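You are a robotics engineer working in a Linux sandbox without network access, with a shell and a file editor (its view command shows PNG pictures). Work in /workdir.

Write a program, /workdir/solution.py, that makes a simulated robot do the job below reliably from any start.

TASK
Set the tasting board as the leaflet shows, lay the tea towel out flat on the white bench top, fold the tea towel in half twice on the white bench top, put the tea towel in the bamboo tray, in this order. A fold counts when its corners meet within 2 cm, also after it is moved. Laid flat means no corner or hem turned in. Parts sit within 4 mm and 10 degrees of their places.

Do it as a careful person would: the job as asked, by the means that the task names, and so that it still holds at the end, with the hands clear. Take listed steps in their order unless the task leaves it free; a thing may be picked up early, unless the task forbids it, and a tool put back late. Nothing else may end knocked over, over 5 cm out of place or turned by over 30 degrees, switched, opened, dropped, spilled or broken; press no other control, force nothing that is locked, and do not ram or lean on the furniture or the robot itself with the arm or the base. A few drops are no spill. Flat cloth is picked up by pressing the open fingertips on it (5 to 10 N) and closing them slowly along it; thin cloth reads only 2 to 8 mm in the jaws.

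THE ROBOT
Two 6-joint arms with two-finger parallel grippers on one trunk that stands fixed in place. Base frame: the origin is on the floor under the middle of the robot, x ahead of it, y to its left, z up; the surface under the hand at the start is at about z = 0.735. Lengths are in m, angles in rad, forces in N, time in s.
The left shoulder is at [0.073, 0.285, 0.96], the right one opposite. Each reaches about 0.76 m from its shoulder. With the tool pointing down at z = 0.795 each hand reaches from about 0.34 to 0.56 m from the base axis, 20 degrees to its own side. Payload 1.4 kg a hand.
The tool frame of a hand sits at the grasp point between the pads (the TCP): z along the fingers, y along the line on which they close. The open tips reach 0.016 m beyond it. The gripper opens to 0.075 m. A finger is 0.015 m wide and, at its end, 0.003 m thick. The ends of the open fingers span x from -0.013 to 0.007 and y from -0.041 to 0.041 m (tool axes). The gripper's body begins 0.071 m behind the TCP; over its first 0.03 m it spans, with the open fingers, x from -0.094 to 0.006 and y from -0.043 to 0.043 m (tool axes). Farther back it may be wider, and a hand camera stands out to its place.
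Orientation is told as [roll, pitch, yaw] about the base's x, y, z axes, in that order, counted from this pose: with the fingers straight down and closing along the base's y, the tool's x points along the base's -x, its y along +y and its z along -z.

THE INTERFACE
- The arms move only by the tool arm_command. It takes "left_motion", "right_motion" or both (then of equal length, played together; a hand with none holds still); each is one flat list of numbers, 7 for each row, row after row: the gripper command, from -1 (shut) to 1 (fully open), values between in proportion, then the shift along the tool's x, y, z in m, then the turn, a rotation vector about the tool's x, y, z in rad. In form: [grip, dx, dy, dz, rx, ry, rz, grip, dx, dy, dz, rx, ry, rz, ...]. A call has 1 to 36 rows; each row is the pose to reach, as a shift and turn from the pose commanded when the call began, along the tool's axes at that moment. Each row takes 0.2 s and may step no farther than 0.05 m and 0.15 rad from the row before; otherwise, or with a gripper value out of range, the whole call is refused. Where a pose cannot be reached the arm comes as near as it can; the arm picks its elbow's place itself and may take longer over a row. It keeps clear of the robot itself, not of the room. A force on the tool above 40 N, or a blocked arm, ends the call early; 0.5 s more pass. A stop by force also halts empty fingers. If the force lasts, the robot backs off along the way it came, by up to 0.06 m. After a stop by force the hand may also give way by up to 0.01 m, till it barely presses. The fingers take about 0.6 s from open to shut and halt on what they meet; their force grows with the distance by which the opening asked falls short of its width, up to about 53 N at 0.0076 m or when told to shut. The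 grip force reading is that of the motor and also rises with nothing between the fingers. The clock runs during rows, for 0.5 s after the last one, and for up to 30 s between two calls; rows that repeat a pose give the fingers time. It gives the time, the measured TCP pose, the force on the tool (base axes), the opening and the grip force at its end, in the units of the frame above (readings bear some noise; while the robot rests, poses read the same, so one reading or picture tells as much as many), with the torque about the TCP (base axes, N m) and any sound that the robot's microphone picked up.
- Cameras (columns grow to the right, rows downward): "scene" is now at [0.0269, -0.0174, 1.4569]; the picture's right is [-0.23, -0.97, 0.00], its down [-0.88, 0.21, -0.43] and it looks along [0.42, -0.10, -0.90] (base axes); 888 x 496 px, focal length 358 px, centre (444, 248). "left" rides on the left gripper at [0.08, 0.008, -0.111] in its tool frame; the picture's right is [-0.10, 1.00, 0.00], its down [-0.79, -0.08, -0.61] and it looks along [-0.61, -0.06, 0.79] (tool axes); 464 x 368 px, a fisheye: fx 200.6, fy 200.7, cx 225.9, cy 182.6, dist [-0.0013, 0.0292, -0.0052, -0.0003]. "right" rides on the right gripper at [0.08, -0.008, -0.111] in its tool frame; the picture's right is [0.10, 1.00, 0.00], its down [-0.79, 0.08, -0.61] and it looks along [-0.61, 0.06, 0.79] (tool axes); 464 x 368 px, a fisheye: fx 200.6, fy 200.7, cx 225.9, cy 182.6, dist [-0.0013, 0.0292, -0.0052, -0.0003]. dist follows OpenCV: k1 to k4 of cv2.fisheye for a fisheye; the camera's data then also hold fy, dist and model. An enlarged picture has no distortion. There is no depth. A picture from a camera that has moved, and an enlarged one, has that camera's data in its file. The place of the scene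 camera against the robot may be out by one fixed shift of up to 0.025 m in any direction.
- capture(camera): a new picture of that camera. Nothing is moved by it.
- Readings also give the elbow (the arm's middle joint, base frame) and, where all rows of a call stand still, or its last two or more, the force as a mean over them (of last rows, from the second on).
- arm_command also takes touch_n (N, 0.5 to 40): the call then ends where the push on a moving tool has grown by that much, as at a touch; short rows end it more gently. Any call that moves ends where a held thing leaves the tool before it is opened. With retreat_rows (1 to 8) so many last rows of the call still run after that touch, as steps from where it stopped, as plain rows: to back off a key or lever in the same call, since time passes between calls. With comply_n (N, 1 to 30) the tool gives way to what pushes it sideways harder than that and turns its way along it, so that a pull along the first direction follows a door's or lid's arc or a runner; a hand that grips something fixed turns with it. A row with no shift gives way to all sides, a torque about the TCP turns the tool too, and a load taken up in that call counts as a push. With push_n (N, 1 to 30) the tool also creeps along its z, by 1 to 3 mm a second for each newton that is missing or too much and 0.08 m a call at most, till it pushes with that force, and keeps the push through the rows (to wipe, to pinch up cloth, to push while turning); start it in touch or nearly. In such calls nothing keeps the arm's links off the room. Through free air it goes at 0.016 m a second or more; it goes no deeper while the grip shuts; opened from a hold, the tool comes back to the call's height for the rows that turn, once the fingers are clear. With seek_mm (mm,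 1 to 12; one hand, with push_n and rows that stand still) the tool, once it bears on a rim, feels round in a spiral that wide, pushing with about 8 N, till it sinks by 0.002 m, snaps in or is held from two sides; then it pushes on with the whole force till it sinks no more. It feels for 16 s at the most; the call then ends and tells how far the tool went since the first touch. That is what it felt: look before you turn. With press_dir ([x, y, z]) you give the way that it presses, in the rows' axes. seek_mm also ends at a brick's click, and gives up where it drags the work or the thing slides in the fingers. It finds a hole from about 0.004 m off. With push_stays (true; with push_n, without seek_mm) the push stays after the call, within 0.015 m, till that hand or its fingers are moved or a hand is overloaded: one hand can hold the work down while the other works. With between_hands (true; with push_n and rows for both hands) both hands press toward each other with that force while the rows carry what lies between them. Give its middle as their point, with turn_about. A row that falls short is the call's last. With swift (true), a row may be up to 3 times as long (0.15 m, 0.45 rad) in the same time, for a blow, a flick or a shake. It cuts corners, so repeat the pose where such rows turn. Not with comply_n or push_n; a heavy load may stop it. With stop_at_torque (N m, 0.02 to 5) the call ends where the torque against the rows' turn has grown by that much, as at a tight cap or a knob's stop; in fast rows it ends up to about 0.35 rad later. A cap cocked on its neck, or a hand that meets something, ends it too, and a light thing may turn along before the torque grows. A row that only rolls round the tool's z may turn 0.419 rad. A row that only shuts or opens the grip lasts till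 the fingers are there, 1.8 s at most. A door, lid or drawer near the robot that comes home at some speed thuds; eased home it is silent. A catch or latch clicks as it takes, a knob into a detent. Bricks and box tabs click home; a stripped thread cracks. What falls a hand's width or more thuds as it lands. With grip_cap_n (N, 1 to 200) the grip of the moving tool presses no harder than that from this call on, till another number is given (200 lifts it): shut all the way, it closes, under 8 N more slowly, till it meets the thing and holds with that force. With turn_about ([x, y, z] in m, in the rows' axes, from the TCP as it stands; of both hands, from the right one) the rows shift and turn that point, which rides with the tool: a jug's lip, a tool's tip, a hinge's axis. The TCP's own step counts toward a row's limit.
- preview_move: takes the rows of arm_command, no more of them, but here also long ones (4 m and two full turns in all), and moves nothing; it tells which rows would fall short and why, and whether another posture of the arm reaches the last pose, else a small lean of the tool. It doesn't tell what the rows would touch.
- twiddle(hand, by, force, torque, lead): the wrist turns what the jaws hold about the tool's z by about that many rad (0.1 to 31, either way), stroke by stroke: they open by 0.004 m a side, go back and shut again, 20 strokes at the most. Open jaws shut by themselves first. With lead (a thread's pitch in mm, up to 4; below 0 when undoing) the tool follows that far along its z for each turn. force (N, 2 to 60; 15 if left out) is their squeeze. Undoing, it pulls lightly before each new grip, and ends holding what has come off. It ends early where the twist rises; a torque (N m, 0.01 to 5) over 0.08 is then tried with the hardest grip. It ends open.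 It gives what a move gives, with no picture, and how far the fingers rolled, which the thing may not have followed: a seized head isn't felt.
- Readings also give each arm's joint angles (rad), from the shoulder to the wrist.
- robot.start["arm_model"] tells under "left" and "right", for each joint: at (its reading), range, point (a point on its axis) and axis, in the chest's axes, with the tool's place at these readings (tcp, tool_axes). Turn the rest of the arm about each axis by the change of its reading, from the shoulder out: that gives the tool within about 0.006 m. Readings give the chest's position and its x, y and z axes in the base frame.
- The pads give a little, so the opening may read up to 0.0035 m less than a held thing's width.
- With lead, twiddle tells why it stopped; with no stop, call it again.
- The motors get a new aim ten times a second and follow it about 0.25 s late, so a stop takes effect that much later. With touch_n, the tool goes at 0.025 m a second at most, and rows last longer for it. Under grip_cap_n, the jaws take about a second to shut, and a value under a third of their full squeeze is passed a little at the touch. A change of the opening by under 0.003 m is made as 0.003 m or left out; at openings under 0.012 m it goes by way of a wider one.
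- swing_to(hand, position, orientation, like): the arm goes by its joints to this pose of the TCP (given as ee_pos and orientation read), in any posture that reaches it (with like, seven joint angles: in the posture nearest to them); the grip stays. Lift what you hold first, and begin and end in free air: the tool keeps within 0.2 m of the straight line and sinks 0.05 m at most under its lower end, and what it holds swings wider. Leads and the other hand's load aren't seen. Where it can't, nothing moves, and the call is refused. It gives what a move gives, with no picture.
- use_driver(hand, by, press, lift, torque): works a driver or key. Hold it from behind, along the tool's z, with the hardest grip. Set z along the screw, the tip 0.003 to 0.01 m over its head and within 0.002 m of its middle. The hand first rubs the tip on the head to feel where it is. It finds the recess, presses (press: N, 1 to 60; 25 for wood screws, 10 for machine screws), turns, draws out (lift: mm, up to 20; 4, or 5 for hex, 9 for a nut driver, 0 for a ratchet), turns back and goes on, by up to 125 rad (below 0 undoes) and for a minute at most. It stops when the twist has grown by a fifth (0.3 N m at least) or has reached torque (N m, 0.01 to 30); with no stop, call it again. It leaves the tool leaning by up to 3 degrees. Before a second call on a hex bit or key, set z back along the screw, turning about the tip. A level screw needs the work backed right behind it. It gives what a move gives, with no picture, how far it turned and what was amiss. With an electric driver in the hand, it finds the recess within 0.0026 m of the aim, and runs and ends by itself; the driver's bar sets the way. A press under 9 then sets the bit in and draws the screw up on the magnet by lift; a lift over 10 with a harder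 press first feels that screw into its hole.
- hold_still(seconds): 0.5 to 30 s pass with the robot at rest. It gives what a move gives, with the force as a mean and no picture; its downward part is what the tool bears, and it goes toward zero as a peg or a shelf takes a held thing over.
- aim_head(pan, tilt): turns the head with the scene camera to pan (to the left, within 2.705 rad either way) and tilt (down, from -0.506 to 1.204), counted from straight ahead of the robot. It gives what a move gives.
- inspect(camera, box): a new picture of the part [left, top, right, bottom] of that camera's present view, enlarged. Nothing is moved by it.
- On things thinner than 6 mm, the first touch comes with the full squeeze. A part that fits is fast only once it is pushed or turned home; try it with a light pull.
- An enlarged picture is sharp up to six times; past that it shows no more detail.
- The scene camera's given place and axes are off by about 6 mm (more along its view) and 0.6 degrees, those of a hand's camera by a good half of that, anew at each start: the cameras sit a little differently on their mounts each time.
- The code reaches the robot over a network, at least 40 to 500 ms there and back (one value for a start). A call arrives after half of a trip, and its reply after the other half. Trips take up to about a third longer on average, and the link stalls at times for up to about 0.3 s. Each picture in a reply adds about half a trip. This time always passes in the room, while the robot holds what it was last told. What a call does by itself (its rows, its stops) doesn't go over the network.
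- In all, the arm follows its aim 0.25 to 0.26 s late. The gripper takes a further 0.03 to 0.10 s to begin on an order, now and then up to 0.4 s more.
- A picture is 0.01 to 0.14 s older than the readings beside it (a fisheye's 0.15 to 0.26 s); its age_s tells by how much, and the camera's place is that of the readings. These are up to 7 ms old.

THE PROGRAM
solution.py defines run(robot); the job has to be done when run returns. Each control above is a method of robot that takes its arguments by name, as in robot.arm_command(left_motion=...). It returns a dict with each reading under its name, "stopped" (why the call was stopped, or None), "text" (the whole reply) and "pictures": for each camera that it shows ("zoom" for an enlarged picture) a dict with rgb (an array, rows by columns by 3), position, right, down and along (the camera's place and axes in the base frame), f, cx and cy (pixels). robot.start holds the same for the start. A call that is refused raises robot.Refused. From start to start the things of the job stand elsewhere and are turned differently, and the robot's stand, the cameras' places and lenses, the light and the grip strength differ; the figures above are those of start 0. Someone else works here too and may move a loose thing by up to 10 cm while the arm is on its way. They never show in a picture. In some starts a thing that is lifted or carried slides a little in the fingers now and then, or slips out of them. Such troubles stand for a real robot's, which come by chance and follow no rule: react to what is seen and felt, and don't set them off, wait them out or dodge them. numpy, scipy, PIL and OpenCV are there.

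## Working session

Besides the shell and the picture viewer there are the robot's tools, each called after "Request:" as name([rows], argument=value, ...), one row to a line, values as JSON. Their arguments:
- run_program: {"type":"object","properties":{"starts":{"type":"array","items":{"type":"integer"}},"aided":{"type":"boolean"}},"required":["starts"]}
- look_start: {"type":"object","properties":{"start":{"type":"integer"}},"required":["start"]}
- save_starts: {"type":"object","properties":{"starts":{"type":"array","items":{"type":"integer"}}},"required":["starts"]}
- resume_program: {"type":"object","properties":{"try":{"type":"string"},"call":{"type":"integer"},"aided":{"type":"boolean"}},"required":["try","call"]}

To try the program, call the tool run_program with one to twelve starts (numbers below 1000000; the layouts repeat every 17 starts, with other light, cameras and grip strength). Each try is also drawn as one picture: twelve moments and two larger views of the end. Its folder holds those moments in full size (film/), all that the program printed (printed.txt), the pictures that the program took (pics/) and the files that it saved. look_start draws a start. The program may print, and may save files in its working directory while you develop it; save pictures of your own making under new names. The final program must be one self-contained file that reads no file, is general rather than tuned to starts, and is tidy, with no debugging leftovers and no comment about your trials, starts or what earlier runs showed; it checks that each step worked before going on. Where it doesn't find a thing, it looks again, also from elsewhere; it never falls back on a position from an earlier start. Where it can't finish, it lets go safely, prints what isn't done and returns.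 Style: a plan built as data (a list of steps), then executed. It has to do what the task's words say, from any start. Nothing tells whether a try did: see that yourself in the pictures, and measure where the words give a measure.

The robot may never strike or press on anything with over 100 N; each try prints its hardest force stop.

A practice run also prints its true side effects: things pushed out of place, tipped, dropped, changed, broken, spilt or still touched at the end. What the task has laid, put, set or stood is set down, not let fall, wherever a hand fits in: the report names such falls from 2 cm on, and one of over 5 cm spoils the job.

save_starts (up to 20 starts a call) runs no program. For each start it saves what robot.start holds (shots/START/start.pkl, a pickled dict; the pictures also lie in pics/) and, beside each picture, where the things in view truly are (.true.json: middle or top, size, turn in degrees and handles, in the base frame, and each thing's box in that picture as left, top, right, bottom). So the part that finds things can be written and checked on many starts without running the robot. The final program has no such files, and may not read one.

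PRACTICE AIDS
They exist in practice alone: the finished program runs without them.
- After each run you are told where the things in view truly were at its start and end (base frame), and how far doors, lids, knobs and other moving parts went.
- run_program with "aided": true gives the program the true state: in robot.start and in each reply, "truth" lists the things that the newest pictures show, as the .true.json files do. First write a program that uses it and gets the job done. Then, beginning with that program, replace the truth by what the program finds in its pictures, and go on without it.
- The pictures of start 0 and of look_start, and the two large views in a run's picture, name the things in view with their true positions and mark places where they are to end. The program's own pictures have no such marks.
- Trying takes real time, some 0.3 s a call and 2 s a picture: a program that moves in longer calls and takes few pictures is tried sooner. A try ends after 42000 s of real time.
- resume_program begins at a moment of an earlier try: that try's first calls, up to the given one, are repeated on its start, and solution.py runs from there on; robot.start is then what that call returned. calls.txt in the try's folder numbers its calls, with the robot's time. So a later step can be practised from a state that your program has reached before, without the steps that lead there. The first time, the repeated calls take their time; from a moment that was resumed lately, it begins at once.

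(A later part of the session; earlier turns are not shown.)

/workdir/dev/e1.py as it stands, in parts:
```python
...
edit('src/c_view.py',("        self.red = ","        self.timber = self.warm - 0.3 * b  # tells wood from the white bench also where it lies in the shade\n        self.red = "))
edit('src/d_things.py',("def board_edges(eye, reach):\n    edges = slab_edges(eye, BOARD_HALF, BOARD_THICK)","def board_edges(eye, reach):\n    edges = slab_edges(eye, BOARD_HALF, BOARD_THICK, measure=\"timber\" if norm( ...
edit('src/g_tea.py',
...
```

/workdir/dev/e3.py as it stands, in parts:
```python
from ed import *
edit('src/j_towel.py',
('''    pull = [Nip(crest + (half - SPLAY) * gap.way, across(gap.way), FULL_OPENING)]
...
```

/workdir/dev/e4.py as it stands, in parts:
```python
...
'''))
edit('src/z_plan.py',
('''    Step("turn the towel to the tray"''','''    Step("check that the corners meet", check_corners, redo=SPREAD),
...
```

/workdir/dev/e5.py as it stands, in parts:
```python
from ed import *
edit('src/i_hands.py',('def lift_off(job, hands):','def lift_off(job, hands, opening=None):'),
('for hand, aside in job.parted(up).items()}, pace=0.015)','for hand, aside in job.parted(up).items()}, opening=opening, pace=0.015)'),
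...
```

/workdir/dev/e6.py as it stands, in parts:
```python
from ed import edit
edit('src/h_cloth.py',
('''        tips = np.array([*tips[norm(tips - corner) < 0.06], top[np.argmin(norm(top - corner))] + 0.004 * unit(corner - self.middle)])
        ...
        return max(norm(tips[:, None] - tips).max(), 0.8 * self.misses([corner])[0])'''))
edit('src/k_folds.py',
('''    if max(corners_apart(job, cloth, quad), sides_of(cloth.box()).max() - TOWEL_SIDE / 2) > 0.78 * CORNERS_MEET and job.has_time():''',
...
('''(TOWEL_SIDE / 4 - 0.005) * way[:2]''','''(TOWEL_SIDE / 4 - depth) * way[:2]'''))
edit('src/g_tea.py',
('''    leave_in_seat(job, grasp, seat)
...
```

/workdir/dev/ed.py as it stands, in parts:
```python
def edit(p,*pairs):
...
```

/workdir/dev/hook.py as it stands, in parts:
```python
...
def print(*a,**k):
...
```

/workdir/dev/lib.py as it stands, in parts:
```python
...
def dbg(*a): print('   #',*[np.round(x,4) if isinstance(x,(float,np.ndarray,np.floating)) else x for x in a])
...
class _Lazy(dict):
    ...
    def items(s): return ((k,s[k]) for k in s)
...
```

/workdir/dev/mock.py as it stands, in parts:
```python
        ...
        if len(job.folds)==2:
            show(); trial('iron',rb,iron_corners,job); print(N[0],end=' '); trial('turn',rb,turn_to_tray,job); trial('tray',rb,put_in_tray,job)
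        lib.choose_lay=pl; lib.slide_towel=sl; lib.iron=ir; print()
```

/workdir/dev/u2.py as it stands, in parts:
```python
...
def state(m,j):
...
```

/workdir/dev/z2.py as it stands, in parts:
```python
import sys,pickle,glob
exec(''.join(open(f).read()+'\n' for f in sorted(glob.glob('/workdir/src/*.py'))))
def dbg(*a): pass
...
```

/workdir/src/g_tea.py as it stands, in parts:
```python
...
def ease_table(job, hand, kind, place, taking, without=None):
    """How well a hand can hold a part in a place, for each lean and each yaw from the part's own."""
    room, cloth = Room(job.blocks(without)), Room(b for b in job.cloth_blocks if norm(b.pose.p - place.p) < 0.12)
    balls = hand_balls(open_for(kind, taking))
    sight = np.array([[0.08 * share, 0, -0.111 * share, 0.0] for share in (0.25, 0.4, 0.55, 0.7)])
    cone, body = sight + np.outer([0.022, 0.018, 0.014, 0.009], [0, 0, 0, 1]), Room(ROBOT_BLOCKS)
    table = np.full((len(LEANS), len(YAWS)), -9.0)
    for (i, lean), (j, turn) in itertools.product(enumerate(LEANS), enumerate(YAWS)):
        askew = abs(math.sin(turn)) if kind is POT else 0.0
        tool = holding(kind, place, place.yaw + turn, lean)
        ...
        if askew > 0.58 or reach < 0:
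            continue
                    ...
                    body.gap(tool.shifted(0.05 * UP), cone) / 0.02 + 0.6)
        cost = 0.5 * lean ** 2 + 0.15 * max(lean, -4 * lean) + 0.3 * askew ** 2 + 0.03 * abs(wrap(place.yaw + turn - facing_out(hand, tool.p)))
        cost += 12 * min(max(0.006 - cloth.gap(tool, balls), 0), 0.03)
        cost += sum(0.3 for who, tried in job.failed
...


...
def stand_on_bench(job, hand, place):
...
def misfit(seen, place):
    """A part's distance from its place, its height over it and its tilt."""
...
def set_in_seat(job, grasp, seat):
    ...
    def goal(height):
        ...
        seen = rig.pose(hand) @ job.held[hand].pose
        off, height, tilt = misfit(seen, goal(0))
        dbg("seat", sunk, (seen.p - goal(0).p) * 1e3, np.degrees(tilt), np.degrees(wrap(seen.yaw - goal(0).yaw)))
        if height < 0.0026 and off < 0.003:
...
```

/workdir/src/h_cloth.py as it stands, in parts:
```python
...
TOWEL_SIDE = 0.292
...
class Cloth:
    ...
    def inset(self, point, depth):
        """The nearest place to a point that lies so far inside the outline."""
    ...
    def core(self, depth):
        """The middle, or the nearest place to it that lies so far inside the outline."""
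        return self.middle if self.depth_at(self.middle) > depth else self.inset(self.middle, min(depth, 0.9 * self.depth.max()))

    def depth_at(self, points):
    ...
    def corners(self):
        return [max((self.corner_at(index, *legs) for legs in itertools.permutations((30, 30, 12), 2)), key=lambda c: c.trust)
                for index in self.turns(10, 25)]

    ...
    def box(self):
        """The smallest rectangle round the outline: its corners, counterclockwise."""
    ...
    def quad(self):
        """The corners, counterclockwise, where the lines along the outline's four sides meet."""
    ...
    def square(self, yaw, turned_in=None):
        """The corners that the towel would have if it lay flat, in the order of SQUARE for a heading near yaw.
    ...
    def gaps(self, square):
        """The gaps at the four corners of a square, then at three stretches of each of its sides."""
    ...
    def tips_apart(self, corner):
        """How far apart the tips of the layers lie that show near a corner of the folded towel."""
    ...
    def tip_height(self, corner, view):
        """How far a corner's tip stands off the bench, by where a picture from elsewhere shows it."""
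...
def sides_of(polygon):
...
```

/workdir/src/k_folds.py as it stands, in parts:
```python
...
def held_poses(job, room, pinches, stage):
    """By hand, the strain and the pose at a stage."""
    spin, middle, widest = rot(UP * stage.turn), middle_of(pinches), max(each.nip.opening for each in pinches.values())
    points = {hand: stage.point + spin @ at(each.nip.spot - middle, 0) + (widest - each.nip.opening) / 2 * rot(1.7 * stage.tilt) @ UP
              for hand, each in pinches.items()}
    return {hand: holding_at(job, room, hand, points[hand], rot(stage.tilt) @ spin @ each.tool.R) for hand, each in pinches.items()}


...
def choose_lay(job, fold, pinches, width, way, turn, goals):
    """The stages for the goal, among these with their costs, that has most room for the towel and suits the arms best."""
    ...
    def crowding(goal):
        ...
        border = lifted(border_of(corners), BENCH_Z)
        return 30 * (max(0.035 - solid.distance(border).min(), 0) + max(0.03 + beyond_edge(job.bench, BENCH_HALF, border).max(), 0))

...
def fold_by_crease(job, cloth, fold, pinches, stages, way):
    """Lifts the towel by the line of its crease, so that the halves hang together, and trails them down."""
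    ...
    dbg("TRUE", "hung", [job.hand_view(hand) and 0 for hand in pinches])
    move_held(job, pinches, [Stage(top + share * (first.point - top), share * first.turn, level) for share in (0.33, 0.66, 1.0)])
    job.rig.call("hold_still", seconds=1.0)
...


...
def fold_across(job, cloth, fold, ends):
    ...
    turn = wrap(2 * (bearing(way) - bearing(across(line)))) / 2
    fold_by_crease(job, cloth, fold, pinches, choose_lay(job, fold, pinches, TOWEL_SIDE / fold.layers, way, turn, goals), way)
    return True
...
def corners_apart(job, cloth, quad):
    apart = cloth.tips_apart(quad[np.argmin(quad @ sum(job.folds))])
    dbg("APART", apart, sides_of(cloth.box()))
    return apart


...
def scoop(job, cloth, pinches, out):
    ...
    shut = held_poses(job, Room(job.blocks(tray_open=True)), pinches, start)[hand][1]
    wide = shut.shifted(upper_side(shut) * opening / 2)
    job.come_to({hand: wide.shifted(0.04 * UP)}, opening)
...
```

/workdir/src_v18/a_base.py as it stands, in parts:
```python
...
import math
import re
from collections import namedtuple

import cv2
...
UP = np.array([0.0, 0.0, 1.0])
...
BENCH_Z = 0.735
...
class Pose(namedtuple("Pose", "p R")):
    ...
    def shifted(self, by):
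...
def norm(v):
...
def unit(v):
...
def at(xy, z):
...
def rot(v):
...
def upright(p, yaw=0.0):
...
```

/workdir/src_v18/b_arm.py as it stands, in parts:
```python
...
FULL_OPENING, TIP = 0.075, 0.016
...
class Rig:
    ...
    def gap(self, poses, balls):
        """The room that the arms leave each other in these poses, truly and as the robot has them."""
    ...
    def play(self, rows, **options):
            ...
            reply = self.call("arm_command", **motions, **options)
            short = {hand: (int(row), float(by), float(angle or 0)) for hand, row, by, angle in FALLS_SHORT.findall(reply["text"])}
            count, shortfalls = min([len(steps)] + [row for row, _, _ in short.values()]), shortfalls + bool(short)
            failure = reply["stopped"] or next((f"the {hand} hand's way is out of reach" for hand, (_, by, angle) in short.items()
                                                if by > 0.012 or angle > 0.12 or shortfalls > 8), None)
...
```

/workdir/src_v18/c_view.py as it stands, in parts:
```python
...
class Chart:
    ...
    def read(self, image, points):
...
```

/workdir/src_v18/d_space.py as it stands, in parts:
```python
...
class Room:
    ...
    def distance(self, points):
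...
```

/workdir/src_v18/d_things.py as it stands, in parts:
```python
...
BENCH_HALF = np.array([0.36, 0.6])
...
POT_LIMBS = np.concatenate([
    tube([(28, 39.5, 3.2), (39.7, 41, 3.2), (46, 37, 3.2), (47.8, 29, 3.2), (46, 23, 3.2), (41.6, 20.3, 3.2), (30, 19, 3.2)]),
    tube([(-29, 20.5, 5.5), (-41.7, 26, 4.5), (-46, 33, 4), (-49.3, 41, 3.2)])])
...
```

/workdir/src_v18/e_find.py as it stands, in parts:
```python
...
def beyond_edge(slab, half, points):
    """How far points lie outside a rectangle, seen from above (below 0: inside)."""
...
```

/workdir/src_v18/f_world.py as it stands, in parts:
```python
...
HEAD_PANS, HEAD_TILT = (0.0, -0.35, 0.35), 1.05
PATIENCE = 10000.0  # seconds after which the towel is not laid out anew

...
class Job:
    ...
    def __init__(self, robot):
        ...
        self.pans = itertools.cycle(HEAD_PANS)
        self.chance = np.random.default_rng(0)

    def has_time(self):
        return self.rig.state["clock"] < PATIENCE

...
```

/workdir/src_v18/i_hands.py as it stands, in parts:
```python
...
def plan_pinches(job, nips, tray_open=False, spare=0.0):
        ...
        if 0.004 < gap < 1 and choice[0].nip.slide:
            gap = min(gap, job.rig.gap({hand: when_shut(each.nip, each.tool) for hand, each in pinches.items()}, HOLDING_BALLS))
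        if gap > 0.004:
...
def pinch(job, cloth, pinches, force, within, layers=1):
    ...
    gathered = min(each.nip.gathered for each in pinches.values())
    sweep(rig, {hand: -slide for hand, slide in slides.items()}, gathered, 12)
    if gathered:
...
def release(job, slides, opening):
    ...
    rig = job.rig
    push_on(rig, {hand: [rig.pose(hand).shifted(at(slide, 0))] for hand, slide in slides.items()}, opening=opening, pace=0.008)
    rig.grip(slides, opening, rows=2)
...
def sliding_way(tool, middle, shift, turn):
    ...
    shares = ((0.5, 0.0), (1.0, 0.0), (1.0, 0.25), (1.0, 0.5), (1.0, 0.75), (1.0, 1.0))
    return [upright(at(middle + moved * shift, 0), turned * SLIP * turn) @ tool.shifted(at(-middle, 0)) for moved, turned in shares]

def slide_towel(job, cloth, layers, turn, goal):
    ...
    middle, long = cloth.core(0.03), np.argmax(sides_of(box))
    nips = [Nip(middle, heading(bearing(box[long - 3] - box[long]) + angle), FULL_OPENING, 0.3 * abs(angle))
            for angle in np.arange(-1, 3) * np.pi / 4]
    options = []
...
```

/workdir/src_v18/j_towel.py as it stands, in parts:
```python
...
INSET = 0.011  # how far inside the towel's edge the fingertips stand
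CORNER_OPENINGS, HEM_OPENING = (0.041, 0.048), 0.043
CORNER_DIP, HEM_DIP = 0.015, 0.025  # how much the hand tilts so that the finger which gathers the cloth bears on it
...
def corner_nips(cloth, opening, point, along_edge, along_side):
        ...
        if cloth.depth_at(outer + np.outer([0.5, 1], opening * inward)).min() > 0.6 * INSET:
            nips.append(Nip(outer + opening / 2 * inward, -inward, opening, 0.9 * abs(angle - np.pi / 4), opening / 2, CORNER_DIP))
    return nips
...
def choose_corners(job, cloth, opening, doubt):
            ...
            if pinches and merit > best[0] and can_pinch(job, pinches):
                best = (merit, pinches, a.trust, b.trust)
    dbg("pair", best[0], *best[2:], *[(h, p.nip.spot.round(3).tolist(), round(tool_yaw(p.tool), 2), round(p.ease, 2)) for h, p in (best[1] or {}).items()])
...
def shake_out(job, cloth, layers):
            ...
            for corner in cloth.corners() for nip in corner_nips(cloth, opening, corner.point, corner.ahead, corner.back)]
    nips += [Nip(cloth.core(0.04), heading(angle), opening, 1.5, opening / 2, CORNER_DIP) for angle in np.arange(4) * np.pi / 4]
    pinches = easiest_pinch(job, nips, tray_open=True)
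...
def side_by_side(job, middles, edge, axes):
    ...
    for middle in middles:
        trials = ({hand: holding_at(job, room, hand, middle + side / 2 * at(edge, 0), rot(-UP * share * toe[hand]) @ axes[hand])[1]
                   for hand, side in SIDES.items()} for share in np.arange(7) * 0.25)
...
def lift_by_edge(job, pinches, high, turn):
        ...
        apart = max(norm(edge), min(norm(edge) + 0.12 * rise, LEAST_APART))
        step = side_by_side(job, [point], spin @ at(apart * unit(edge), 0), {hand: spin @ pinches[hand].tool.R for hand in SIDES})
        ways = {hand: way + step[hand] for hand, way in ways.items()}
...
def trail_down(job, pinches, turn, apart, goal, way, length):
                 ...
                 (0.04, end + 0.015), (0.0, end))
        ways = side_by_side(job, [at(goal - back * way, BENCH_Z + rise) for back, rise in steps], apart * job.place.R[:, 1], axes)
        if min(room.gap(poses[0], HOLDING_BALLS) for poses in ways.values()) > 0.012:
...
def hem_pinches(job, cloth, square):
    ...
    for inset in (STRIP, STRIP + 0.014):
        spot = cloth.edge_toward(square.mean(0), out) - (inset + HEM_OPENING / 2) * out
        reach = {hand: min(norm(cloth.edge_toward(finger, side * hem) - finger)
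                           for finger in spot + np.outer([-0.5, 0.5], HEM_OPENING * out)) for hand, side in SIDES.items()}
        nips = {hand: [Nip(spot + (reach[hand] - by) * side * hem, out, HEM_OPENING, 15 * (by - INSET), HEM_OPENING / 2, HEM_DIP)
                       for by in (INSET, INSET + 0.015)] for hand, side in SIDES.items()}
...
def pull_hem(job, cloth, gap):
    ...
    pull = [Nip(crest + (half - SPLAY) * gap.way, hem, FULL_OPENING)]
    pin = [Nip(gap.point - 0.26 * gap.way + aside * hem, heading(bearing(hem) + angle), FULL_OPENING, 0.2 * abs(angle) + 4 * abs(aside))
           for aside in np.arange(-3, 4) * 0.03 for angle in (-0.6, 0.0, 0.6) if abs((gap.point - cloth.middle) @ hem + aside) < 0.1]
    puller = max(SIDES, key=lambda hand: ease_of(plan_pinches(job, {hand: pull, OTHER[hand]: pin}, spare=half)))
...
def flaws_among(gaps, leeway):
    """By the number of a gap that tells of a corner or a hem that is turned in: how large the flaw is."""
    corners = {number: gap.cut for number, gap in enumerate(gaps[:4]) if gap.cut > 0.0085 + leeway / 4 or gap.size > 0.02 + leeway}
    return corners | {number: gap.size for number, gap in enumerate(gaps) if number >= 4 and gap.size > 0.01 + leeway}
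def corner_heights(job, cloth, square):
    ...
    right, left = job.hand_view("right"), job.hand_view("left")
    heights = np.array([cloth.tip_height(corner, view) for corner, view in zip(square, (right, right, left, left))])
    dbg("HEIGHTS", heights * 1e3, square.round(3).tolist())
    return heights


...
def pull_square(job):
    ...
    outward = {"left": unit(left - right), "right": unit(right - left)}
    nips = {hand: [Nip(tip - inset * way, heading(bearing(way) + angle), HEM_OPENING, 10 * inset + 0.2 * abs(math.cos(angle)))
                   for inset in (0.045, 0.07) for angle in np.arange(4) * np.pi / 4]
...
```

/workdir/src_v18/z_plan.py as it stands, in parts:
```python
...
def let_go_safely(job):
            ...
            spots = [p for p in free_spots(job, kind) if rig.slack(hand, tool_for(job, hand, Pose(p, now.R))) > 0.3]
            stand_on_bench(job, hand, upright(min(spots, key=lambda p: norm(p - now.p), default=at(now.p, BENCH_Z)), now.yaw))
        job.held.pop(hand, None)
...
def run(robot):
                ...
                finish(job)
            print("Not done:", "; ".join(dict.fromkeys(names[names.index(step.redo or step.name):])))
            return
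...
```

```bash
cd /workdir/dev; cat > e7.py <<'E'
from ed import edit
import ast,glob
tree=lambda:ast.dump(ast.parse(''.join(open(f).read()+'\n' for f in sorted(glob.glob('/workdir/src/*.py')))))
before=tree()
def wrap(f,*cuts):
    p='/workdir/src/'+f; L=open(p).read().split('\n')
    for a,b,ind in cuts:
        k=[i for i,l in enumerate(L) if a+' '+b in l]; assert len(k)==1,(a,k)
        x,y=L[k[0]].split(a+' '+b); L[k[0]:k[0]+1]=[x+a,' '*ind+b+y]
    open(p,'w').write('\n'.join(L))
wrap('b_arm.py',('float(angle or 0))','for hand, row',21),('way is out of reach"','for hand, (_, by',48))
wrap('d_things.py',('(46, 23, 3.2),','(41.6',10))
wrap('h_cloth.py',('(30, 30, 12), 2)),','key=',20))
wrap('i_hands.py',('each.tool) for hand, each in pinches.items()},','HOLDING_BALLS))',39),('in slides.items()},','max(each.nip',14),
 ('in slides.items()},','opening=opening',12),('tool.shifted(at(-middle, 0))','for moved',12))
wrap('j_towel.py',('0.9 * abs(angle - np.pi / 4),','opening / 2',28),('1.5, opening / 2, CORNER_DIP)','for angle',13),
 ('side / 2 * at(edge, 0),','rot(-UP',36),('at(apart * unit(edge), 0),','{hand',28),('for back, rise in steps],','apart *',28),
 ('15 * (by - INSET),','HEM_OPENING / 2',27),('+ angle), FULL_OPENING,','0.2 * abs(angle) + 4',15),('in (-0.6, 0.0, 0.6)','if abs(',11),
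 ('in enumerate(gaps[:4])','if gap.cut',15),('+ angle), HEM_OPENING,','10 * inset',23))
wrap('k_folds.py',('at(each.nip.spot - middle, 0)','+ (widest',14),('spin @ each.tool.R)','for hand, each',12),
 ('share * first.turn, level)','for share',29))
assert tree()==before
edit('src/g_tea.py',(''' + 0.3 * askew ** 2 + 0.03 * abs(''',''' + 0.3 * askew ** 2
        cost += 0.03 * abs('''),
('''        off, height, tilt = misfit(seen, goal(0))
        dbg("seat", sunk, (seen.p - goal(0).p) * 1e3, np.degrees(tilt), ''','''        off, height, _ = misfit(seen, goal(0))
        dbg("seat", sunk, (seen.p - goal(0).p) * 1e3, np.degrees(_), '''))
edit('src/h_cloth.py',('''        return self.middle if self.depth_at(self.middle) > depth else self.inset(''','''        if self.depth_at(self.middle) > depth:
            return self.middle
        return self.inset('''))
edit('src/k_folds.py',('''        return 30 * (max(0.035 - solid.distance(border).min(), 0) + max(0.03 + beyond_edge(job.bench, BENCH_HALF, border).max(), 0))''',
'''        overhang = beyond_edge(job.bench, BENCH_HALF, border).max()
        return 30 * (max(0.035 - solid.distance(border).min(), 0) + max(0.03 + overhang, 0))'''),
('''    fold_by_crease(job, cloth, fold, pinches, choose_lay(job, fold, pinches, TOWEL_SIDE / fold.layers, way, turn, goals), way)''',
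'''    stages = choose_lay(job, fold, pinches, TOWEL_SIDE / fold.layers, way, turn, goals)
    fold_by_crease(job, cloth, fold, pinches, stages, way)'''),
('''    apart = cloth.tips_apart(quad[np.argmin(quad @ sum(job.folds))])
    dbg("APART", apart, sides_of(cloth.box()))
    return apart
''','''    dbg("APART", cloth.tips_apart(quad[np.argmin(quad @ sum(job.folds))]), sides_of(cloth.box()))
    return cloth.tips_apart(quad[np.argmin(quad @ sum(job.folds))])
'''))
edit('src/j_towel.py',('''    heights = np.array([cloth.tip_height(corner, view) for corner, view in zip(square, (right, right, left, left))])
    dbg("HEIGHTS", heights * 1e3, square.round(3).tolist())
    return heights
''','''    dbg("HEIGHTS", 1e3 * np.array([cloth.tip_height(corner, view) for corner, view in zip(square, (right, right, left, left))]), square.round(3).tolist())
    return np.array([cloth.tip_height(corner, view) for corner, view in zip(square, (right, right, left, left))])
'''),('''best = (merit, pinches, a.trust, b.trust)''','''best = (merit, pinches)'''))
edit('src/z_plan.py',('''            stand_on_bench(job, hand, upright(min(spots, key=lambda p: norm(p - now.p), default=at(now.p, BENCH_Z)), now.yaw))''',
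'''            spot = min(spots, key=lambda p: norm(p - now.p), default=at(now.p, BENCH_Z))
            stand_on_bench(job, hand, upright(spot, now.yaw))'''))
edit('src/f_world.py',('''PATIENCE = 10000.0  # seconds after which''','''PATIENCE = 22000.0  # seconds of real time after which'''),
('''        self.chance = np.random.default_rng(0)
''','''        self.chance = np.random.default_rng(0)
        self.began = time.time()
'''),('''self.rig.state["clock"] < PATIENCE''','''time.time() - self.began < PATIENCE'''))
edit('src/a_base.py',('import re\n','import re\nimport time\n'))
E
python3 e7.py; grep -n "\btime\b" ../src/*.py | grep -v '"""\|#' ; sed -i "s/trial('tray',rb,put_in_tray,job)/job.misses['left']=int(os.environ.get('MISS',0)); trial('chk',rb,check_corners,job); trial('tray',rb,put_in_tray,job)/" mock.py; cat mockbot.py | head -70; (MISS=2 timeout 200 python3 mock.py 0 1 16 22 5 &  MISS=1 timeout 200 python3 mock.py 3 7 ; MISS=3 timeout 200 python3 mock.py 12 ; wait) 2>&1 | cut -c1-400
```

```text
../src/a_base.py:6:import time
../src/f_world.py:50:        self.began = time.time()
../src/f_world.py:53:        return time.time() - self.began < PATIENCE
class Robot:
    class Refused(Exception): pass
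    def __init__(s,st):
        s.start={k:v for k,v in st.items() if k!='pictures'}; s.st=dict(s.start); s.worst=9; s.rows=0; s.gap=1; s.room=None; s.clear=1
        s.P={h:Rig(s).reading(h) for h in SIDES}
    def preview_move(s,**k): return dict(text='')
    def hold_still(s,**k): return dict(s.st,stopped=None,text='')
    def arm_command(s,**k):
        rows={}; where=[f.name for f in __import__('traceback').extract_stack() if f.name not in('move','play','call','_c','arm_command','trial','<module>','push_on','haul')][-2:]
        for h in SIDES:
            if h+'_motion' not in k: continue
            R=np.reshape(k[h+'_motion'],(-1,7)); assert len(R)<=36; P0=s.P[h]; last=P0; rows[h]=[]
            for r in R:
                P=P0@Pose(r[1:4],rot(r[4:])); m=3 if k.get('swift') else 1; assert norm(P.p-last.p)<0.0501*m and norm(rotvec(last.R.T@P.R))<0.1501*m; last=P; A=P; P=P.shifted(UP*max(BENCH_Z+0.001-tips_of(P)[2],0)); rows[h].append(A)
                w=min(slack(h,P),body_gap(h,A)/0.015)
                if w<s.worst: s.worst=w; s.swhere=(h[0],P.p.round(2).tolist(),*where)
                if s.room:
                    B=hand_balls(max((r[0]+1)/2*.075,0.002)); g=s.room.gap(P,B)
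                    if g<s.clear: s.clear=g; s.where=(h[0],P.p.round(2).tolist(),int(np.argmin([Room([b]).gap(P,B) for b in s.room.blocks])),*where)
            s.P[h]=A; s.st[h+'_ee_pos']=P.p; s.st[h+'_orientation']=Rotation.from_matrix(P.R@TOOL_DOWN).as_euler('xyz'); s.st[h+'_gripper_width']=max((r[0]+1)/2*.075,0.004)
            s.st[h+"_contact_force"]=[0,0,0]; s.st[h+'_joint angles']=np.insert(joints_for(h,P),2,0)
        s.rows+=len(R)
        if k.get('swift') and 0: h='left'; print('swift',[round(float(norm(b.p-a.p)),3) for a,b in zip(rows[h],rows[h][1:])],[round(float(P.R[2,2]),2) for P in rows[h]])
        for i in range(0,len(R),2):
            g=arms_gap({h:rows[h][i] if h in rows else s.P[h] for h in SIDES},hand_balls(0.02))
            if g<s.gap: s.gap=g; s.gwhere=where+[np.round([rows[h][i].p if h in rows else s.P[h].p for h in SIDES],2).tolist(),[round((rows[h][i] if h in rows else s.P[h]).R[2,2],2) for h in SIDES]]
        return dict(s.st,stopped=None,text='')
def synth(poly):
    mid=np.mean(poly,0); pic=dict(position=[*mid,1.5],right=[0,-1,0],down=[-1,0,0],along=[0,0,-1],f=900,cx=300,cy=300,rgb=np.full((600,600,3),200,np.uint8))
    v=View(pic,np.full(3,200.)); cv2.fillPoly(pic['rgb'],[np.round(v.project(lifted(poly,BENCH_Z))).astype(np.int32)],(70,140,138)); return Cloth(View(pic,np.full(3,200.)),lifted(poly,BENCH_Z))
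def setup(s):
    st=pickle.load(open(f'/workdir/shots/{s}/start.pkl','rb')); rb=Robot(st); job=Job(rb)
    T={t['name']:t for t in json.load(open(glob.glob(f'/workdir/shots/{s}/pics/*scene*.true.json')[0]))['things']}
    b=T['white bench top']; job.bench=upright(b['top'],np.radians(b['yaw']+90)); b=T['tasting board']; job.board=upright(at(b['centre'],BOARD_Z),np.radians(b['yaw']))
    job.tray=upright(at(job.bench([-0.16,0.335,0]),BENCH_Z),job.bench.yaw); job.placed={x.name:x.place for x in SEATS}
    job.leaflet=find_leaflet(View(st['pictures']['scene']),job.bench,job.board) if s!=14 else None; job.offsets={h:[np.zeros(3)] for h in SIDES}; job.twists={h:[np.zeros(3)] for h in SIDES}; job.survey=job.park; job.hand_view=lambda h:None
    rb.room=Room(job.blocks(tray_open=True)); return rb,job
lib.sight_cloth=lib.sight_close=lambda *a:None
def trial(name,rb,f,*a):
    rb.worst,rb.gap,rb.clear,rb.rows=9,1,1,0; t=time.time()
    try: f(*a); r=''
    except Trouble as x: r=str(x)
    bad=[f'slack {rb.worst:.2f} {rb.swhere}']*int(rb.worst<-0.1) if rb.worst<9 else []
    if rb.clear<0.002: bad.append(f'clear {rb.clear*1e3:.0f} {rb.where}')
    if rb.gap<0: bad.append(f'gap {rb.gap*1e3:.0f} {rb.gwhere}')
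    print(name+('['+' '.join(bad+[r]).replace("'",'')+']' if bad or r else ''),end=' ')
_hang=lib.hang_up
def _h(job,c,p):
    t,a=_hang(job,c,p); return t,0.25
lib.hang_up=_h
lib.wind_up=lambda *a:np.zeros(6); lib.JOINT_DRAG=lib.JOINT_DRAG*0.001
3 [0.44 0.06] over hemlay i0 i1 i2 i3 n 4 sq 1 sq 1 f1 [0.43 0.06] 0.00 0.00 iron 2 s1.6 turn f2 [0.43 0.04] 0.00 0.01 iron 3 s-1.6 turn chk tray 
7 [ 0.44 -0.06] over hemlay i0 i1 i2 i3 n 4 sq 1 sq 1 f1 [ 0.43 -0.07] 0.00 0.00 iron 2 s1.6 turn f2 [ 0.43 -0.07] 0.00 0.01 iron 3 s-1.7 turn chk tray 
12 [ 0.41 -0.05] over hemlay i0 i1 i2 i3 n 4 sq 1 sq 1 
 crease pinches ('right', [0.41, -0.188], [0.0, 0.0, -1.0], 1.57, 0.85) ('left', [0.41, 0.088], [0.0, -0.12, -0.99], -1.57, 0.87)
f1 [ 0.4  -0.05] 0.00 0.00 iron 2 
 lengthwise [-0.025, np.float64(-0.015)] 0.0 1

 slide right 4.93131453500875 1.5707963705062848 [ 0.448 -0.05 ] [ 0.385 -0.065  0.752] 0.0
s1.6 turn 
 crease pinches ('right', [0.385, -0.121], [-0.0, 0.66, -0.75], 1.57, 0.66) ('left', [0.385, -0.009], [0.0, -0.72, -0.7], -1.57, 0.65)
f2 [0.43 0.01] 0.00 0.01 iron 3 
 slide right 4.831888850455394 -1.5707963705062848 [0.478 0.01 ] [ 0.3623 -0.0257  0.7531] 1.5707963267948966
s-1.6 turn chk tray 
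0 [ 0.41 -0.09] over hemlay i0 i1 i2 i3 n 4 sq 1 sq 1 f1 [ 0.41 -0.07] 0.00 0.00 iron 2 s1.3 turn f2 [ 0.41 -0.03] 0.00 0.00 iron 3 s-1.6 turn chk tray 
1 [ 0.41 -0.06] over hemlay i0 i1 i2 i3 n 4 sq 1 sq 1 f1 [ 0.4  -0.06] 0.00 0.00 iron 2 s1.3 turn f2 [ 0.43 -0.02] 0.00 0.12 iron 3 s-1.6 turn chk tray 
16 [ 0.43 -0.  ] over hemlay i0 i1 i2 i3 n 4 sq 1 sq 1 f1 [ 0.42 -0.  ] 0.00 0.00 iron 2 s1.6 turn f2 [ 0.4  -0.02] 0.00 0.01 iron 3 s-1.6 turn chk tray 
22 [0.4 0.1] over hemlay i0 i1 i2 i3 n 4 sq 1 sq 1 f1 [0.42 0.14] 0.00 0.00 iron 2 s-1.3 turn f2 [0.42 0.16] 0.00 0.00 iron 3 s-1.6 turn chk tray 
5 [0.4 0.1] over hemlay i0 i1 i2 i3 n 4 sq 1 sq 1 f1 [0.42 0.14] 0.00 0.00 iron 2 s1.9 turn f2 [0.42 0.16] 0.00 0.01 iron 3 s-1.6 turn chk tray 
```

```bash
cd /workdir/dev; python3 - <<'E'
from ed import edit
edit('src/z_plan.py',('names[names.index(step.redo or step.name):]','names[names.index(step.redo) if step.redo else number:]'))
E
python3 build.py final; cp -r ../src ../src_v19; cp ../solution.py ../final_v19.py; cd ..; tail -45 solution.py; python3 - <<'E'
import symtable,builtins
src=open('/workdir/solution.py').read(); ns={}; exec(compile(src,'s','exec'),ns)
def walk(t):
    for s in t.get_symbols():
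        if s.is_global() and s.is_referenced() and s.get_name() not in ns and not hasattr(builtins,s.get_name()): print('UNDEFINED',t.get_name(),s.get_name())
    for c in t.get_children(): walk(c)
walk(symtable.symtable(src,'s','exec')); print(max(map(len,src.splitlines())))
E
df -h /workdir | tail -1; du -sh runs/081_start275 data
```

```text
3060 lines
    Step("check that the corners meet", check_corners, redo=SPREAD),
    Step("turn the towel to the tray", turn_to_tray, redo=SPREAD),
    Step("put the towel in the tray", put_in_tray, tries=4, redo=SPREAD),
    Step("check the towel in the tray", check_tray, redo=SPREAD),
    Step("check the board", check_board),
    *SET_BOARD,
    Step("take the hands clear", finish),
]
FRESH_STARTS = 16
MISHAPS = (Trouble, LookupError, ValueError, cv2.error)  # a picture that shows too little can leave nothing to reckon with


def carry_out(job, step):
    for _ in range(step.tries):
        try:
            step.action(job, *step.arguments)
            return True
        except MISHAPS as trouble:
            print(f"{step.name}: {trouble}")
            for _ in range(3):
                with contextlib.suppress(*MISHAPS):
                    let_go_safely(job)
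                    break
            if isinstance(trouble, Undone):
                break
            if isinstance(trouble, Unseen):
                job.turn_head()
    return False


def run(robot):
    job, names = Job(robot), [step.name for step in PLAN]
    number, fresh_starts = 0, FRESH_STARTS
    while number < len(PLAN):
        step = PLAN[number]
        if carry_out(job, step):
            number += 1
        elif step.redo and fresh_starts and job.has_time():
            number, fresh_starts = names.index(step.redo), fresh_starts - 1
        else:
            with contextlib.suppress(*MISHAPS):
                finish(job)
            print("Not done:", "; ".join(dict.fromkeys(names[names.index(step.redo) if step.redo else number:])))
            return
    print("Done.")
UNDEFINED top seat
125
/dev/vda        252G   34G   48G  42% /
376M	runs/081_start275
15G	data
```

Request:
run_program(starts=[237])

```text
start 237: the program ran to its end; ended at 6 s after 10 calls; force stops 0; side effects: none; picture: runs/082_start237/film.png
truly, at the start (base frame, m): tasting board middle [0.452, -0.4, 0.743], turned -78.0 degrees; clay teapot middle [0.449, -0.223, 0.759], turned -156.0 degrees; teapot lid middle [0.289, -0.421, 0.748], turned 96.0 degrees; tasting cup middle [0.29, -0.345, 0.752], turned 76.0 degrees; tasting cup middle [0.331, -0.065, 0.752], turned 4.0 degrees; tasting cup middle [0.312, -0.242, 0.752], turned -174.0 degrees; tea towel middle [0.437, 0.017, 0.75], its own corners [[0.392, 0.132, 0.736], [0.387, 0.024, 0.736], [0.512, -0.058, 0.736], [0.51, 0.089, 0.736]], 34% lying open; white bench top top [0.57, -0.01, 0.735], turned -90.0 degrees; bamboo tray top [0.41, 0.325, 0.739], turned -90.0 degrees; bamboo tray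 middle [0.41, 0.325, 0.746], turned -90.0 degrees; leaflet middle [0.743, -0.266, 0.868], turned -103.0 degrees
truly, at the end (base frame, m): tasting board middle [0.452, -0.4, 0.743], turned -78.0 degrees; clay teapot middle [0.449, -0.223, 0.759], turned -156.0 degrees; teapot lid middle [0.289, -0.421, 0.748], turned 96.0 degrees; tasting cup middle [0.29, -0.345, 0.752], turned 76.0 degrees; tasting cup middle [0.331, -0.065, 0.752], turned 4.0 degrees; tasting cup middle [0.312, -0.242, 0.752], turned -174.0 degrees; tea towel middle [0.437, 0.017, 0.75], its own corners [[0.392, 0.132, 0.736], [0.387, 0.024, 0.736], [0.512, -0.058, 0.736], [0.51, 0.089, 0.736]], 34% lying open; white bench top top [0.57, -0.01, 0.735], turned -90.0 degrees; bamboo tray top [0.41, 0.325, 0.739], turned -90.0 degrees
look the bench over: the scene camera sees the bench too nearly edge-on to work by
look the bench over: the scene camera sees the bench too nearly edge-on to work by
look the bench over: the scene camera sees the bench too nearly edge-on to work by
Not done: look the bench over; put the teapot in its place; put the lid in its place; put the cup 1 in its place; put the cup 2 in its place; put the cup 3 in its place; lay the towel out flat; pull the towel square; fold the towel in half; press the crease flat; iron the corners; turn the towel lengthwise; fold the towel in half again; iron the top corner; check that the corners meet; turn the towel to the tray; put the towel in the tray; check the towel in the tray; check the board; take the hands clear
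```

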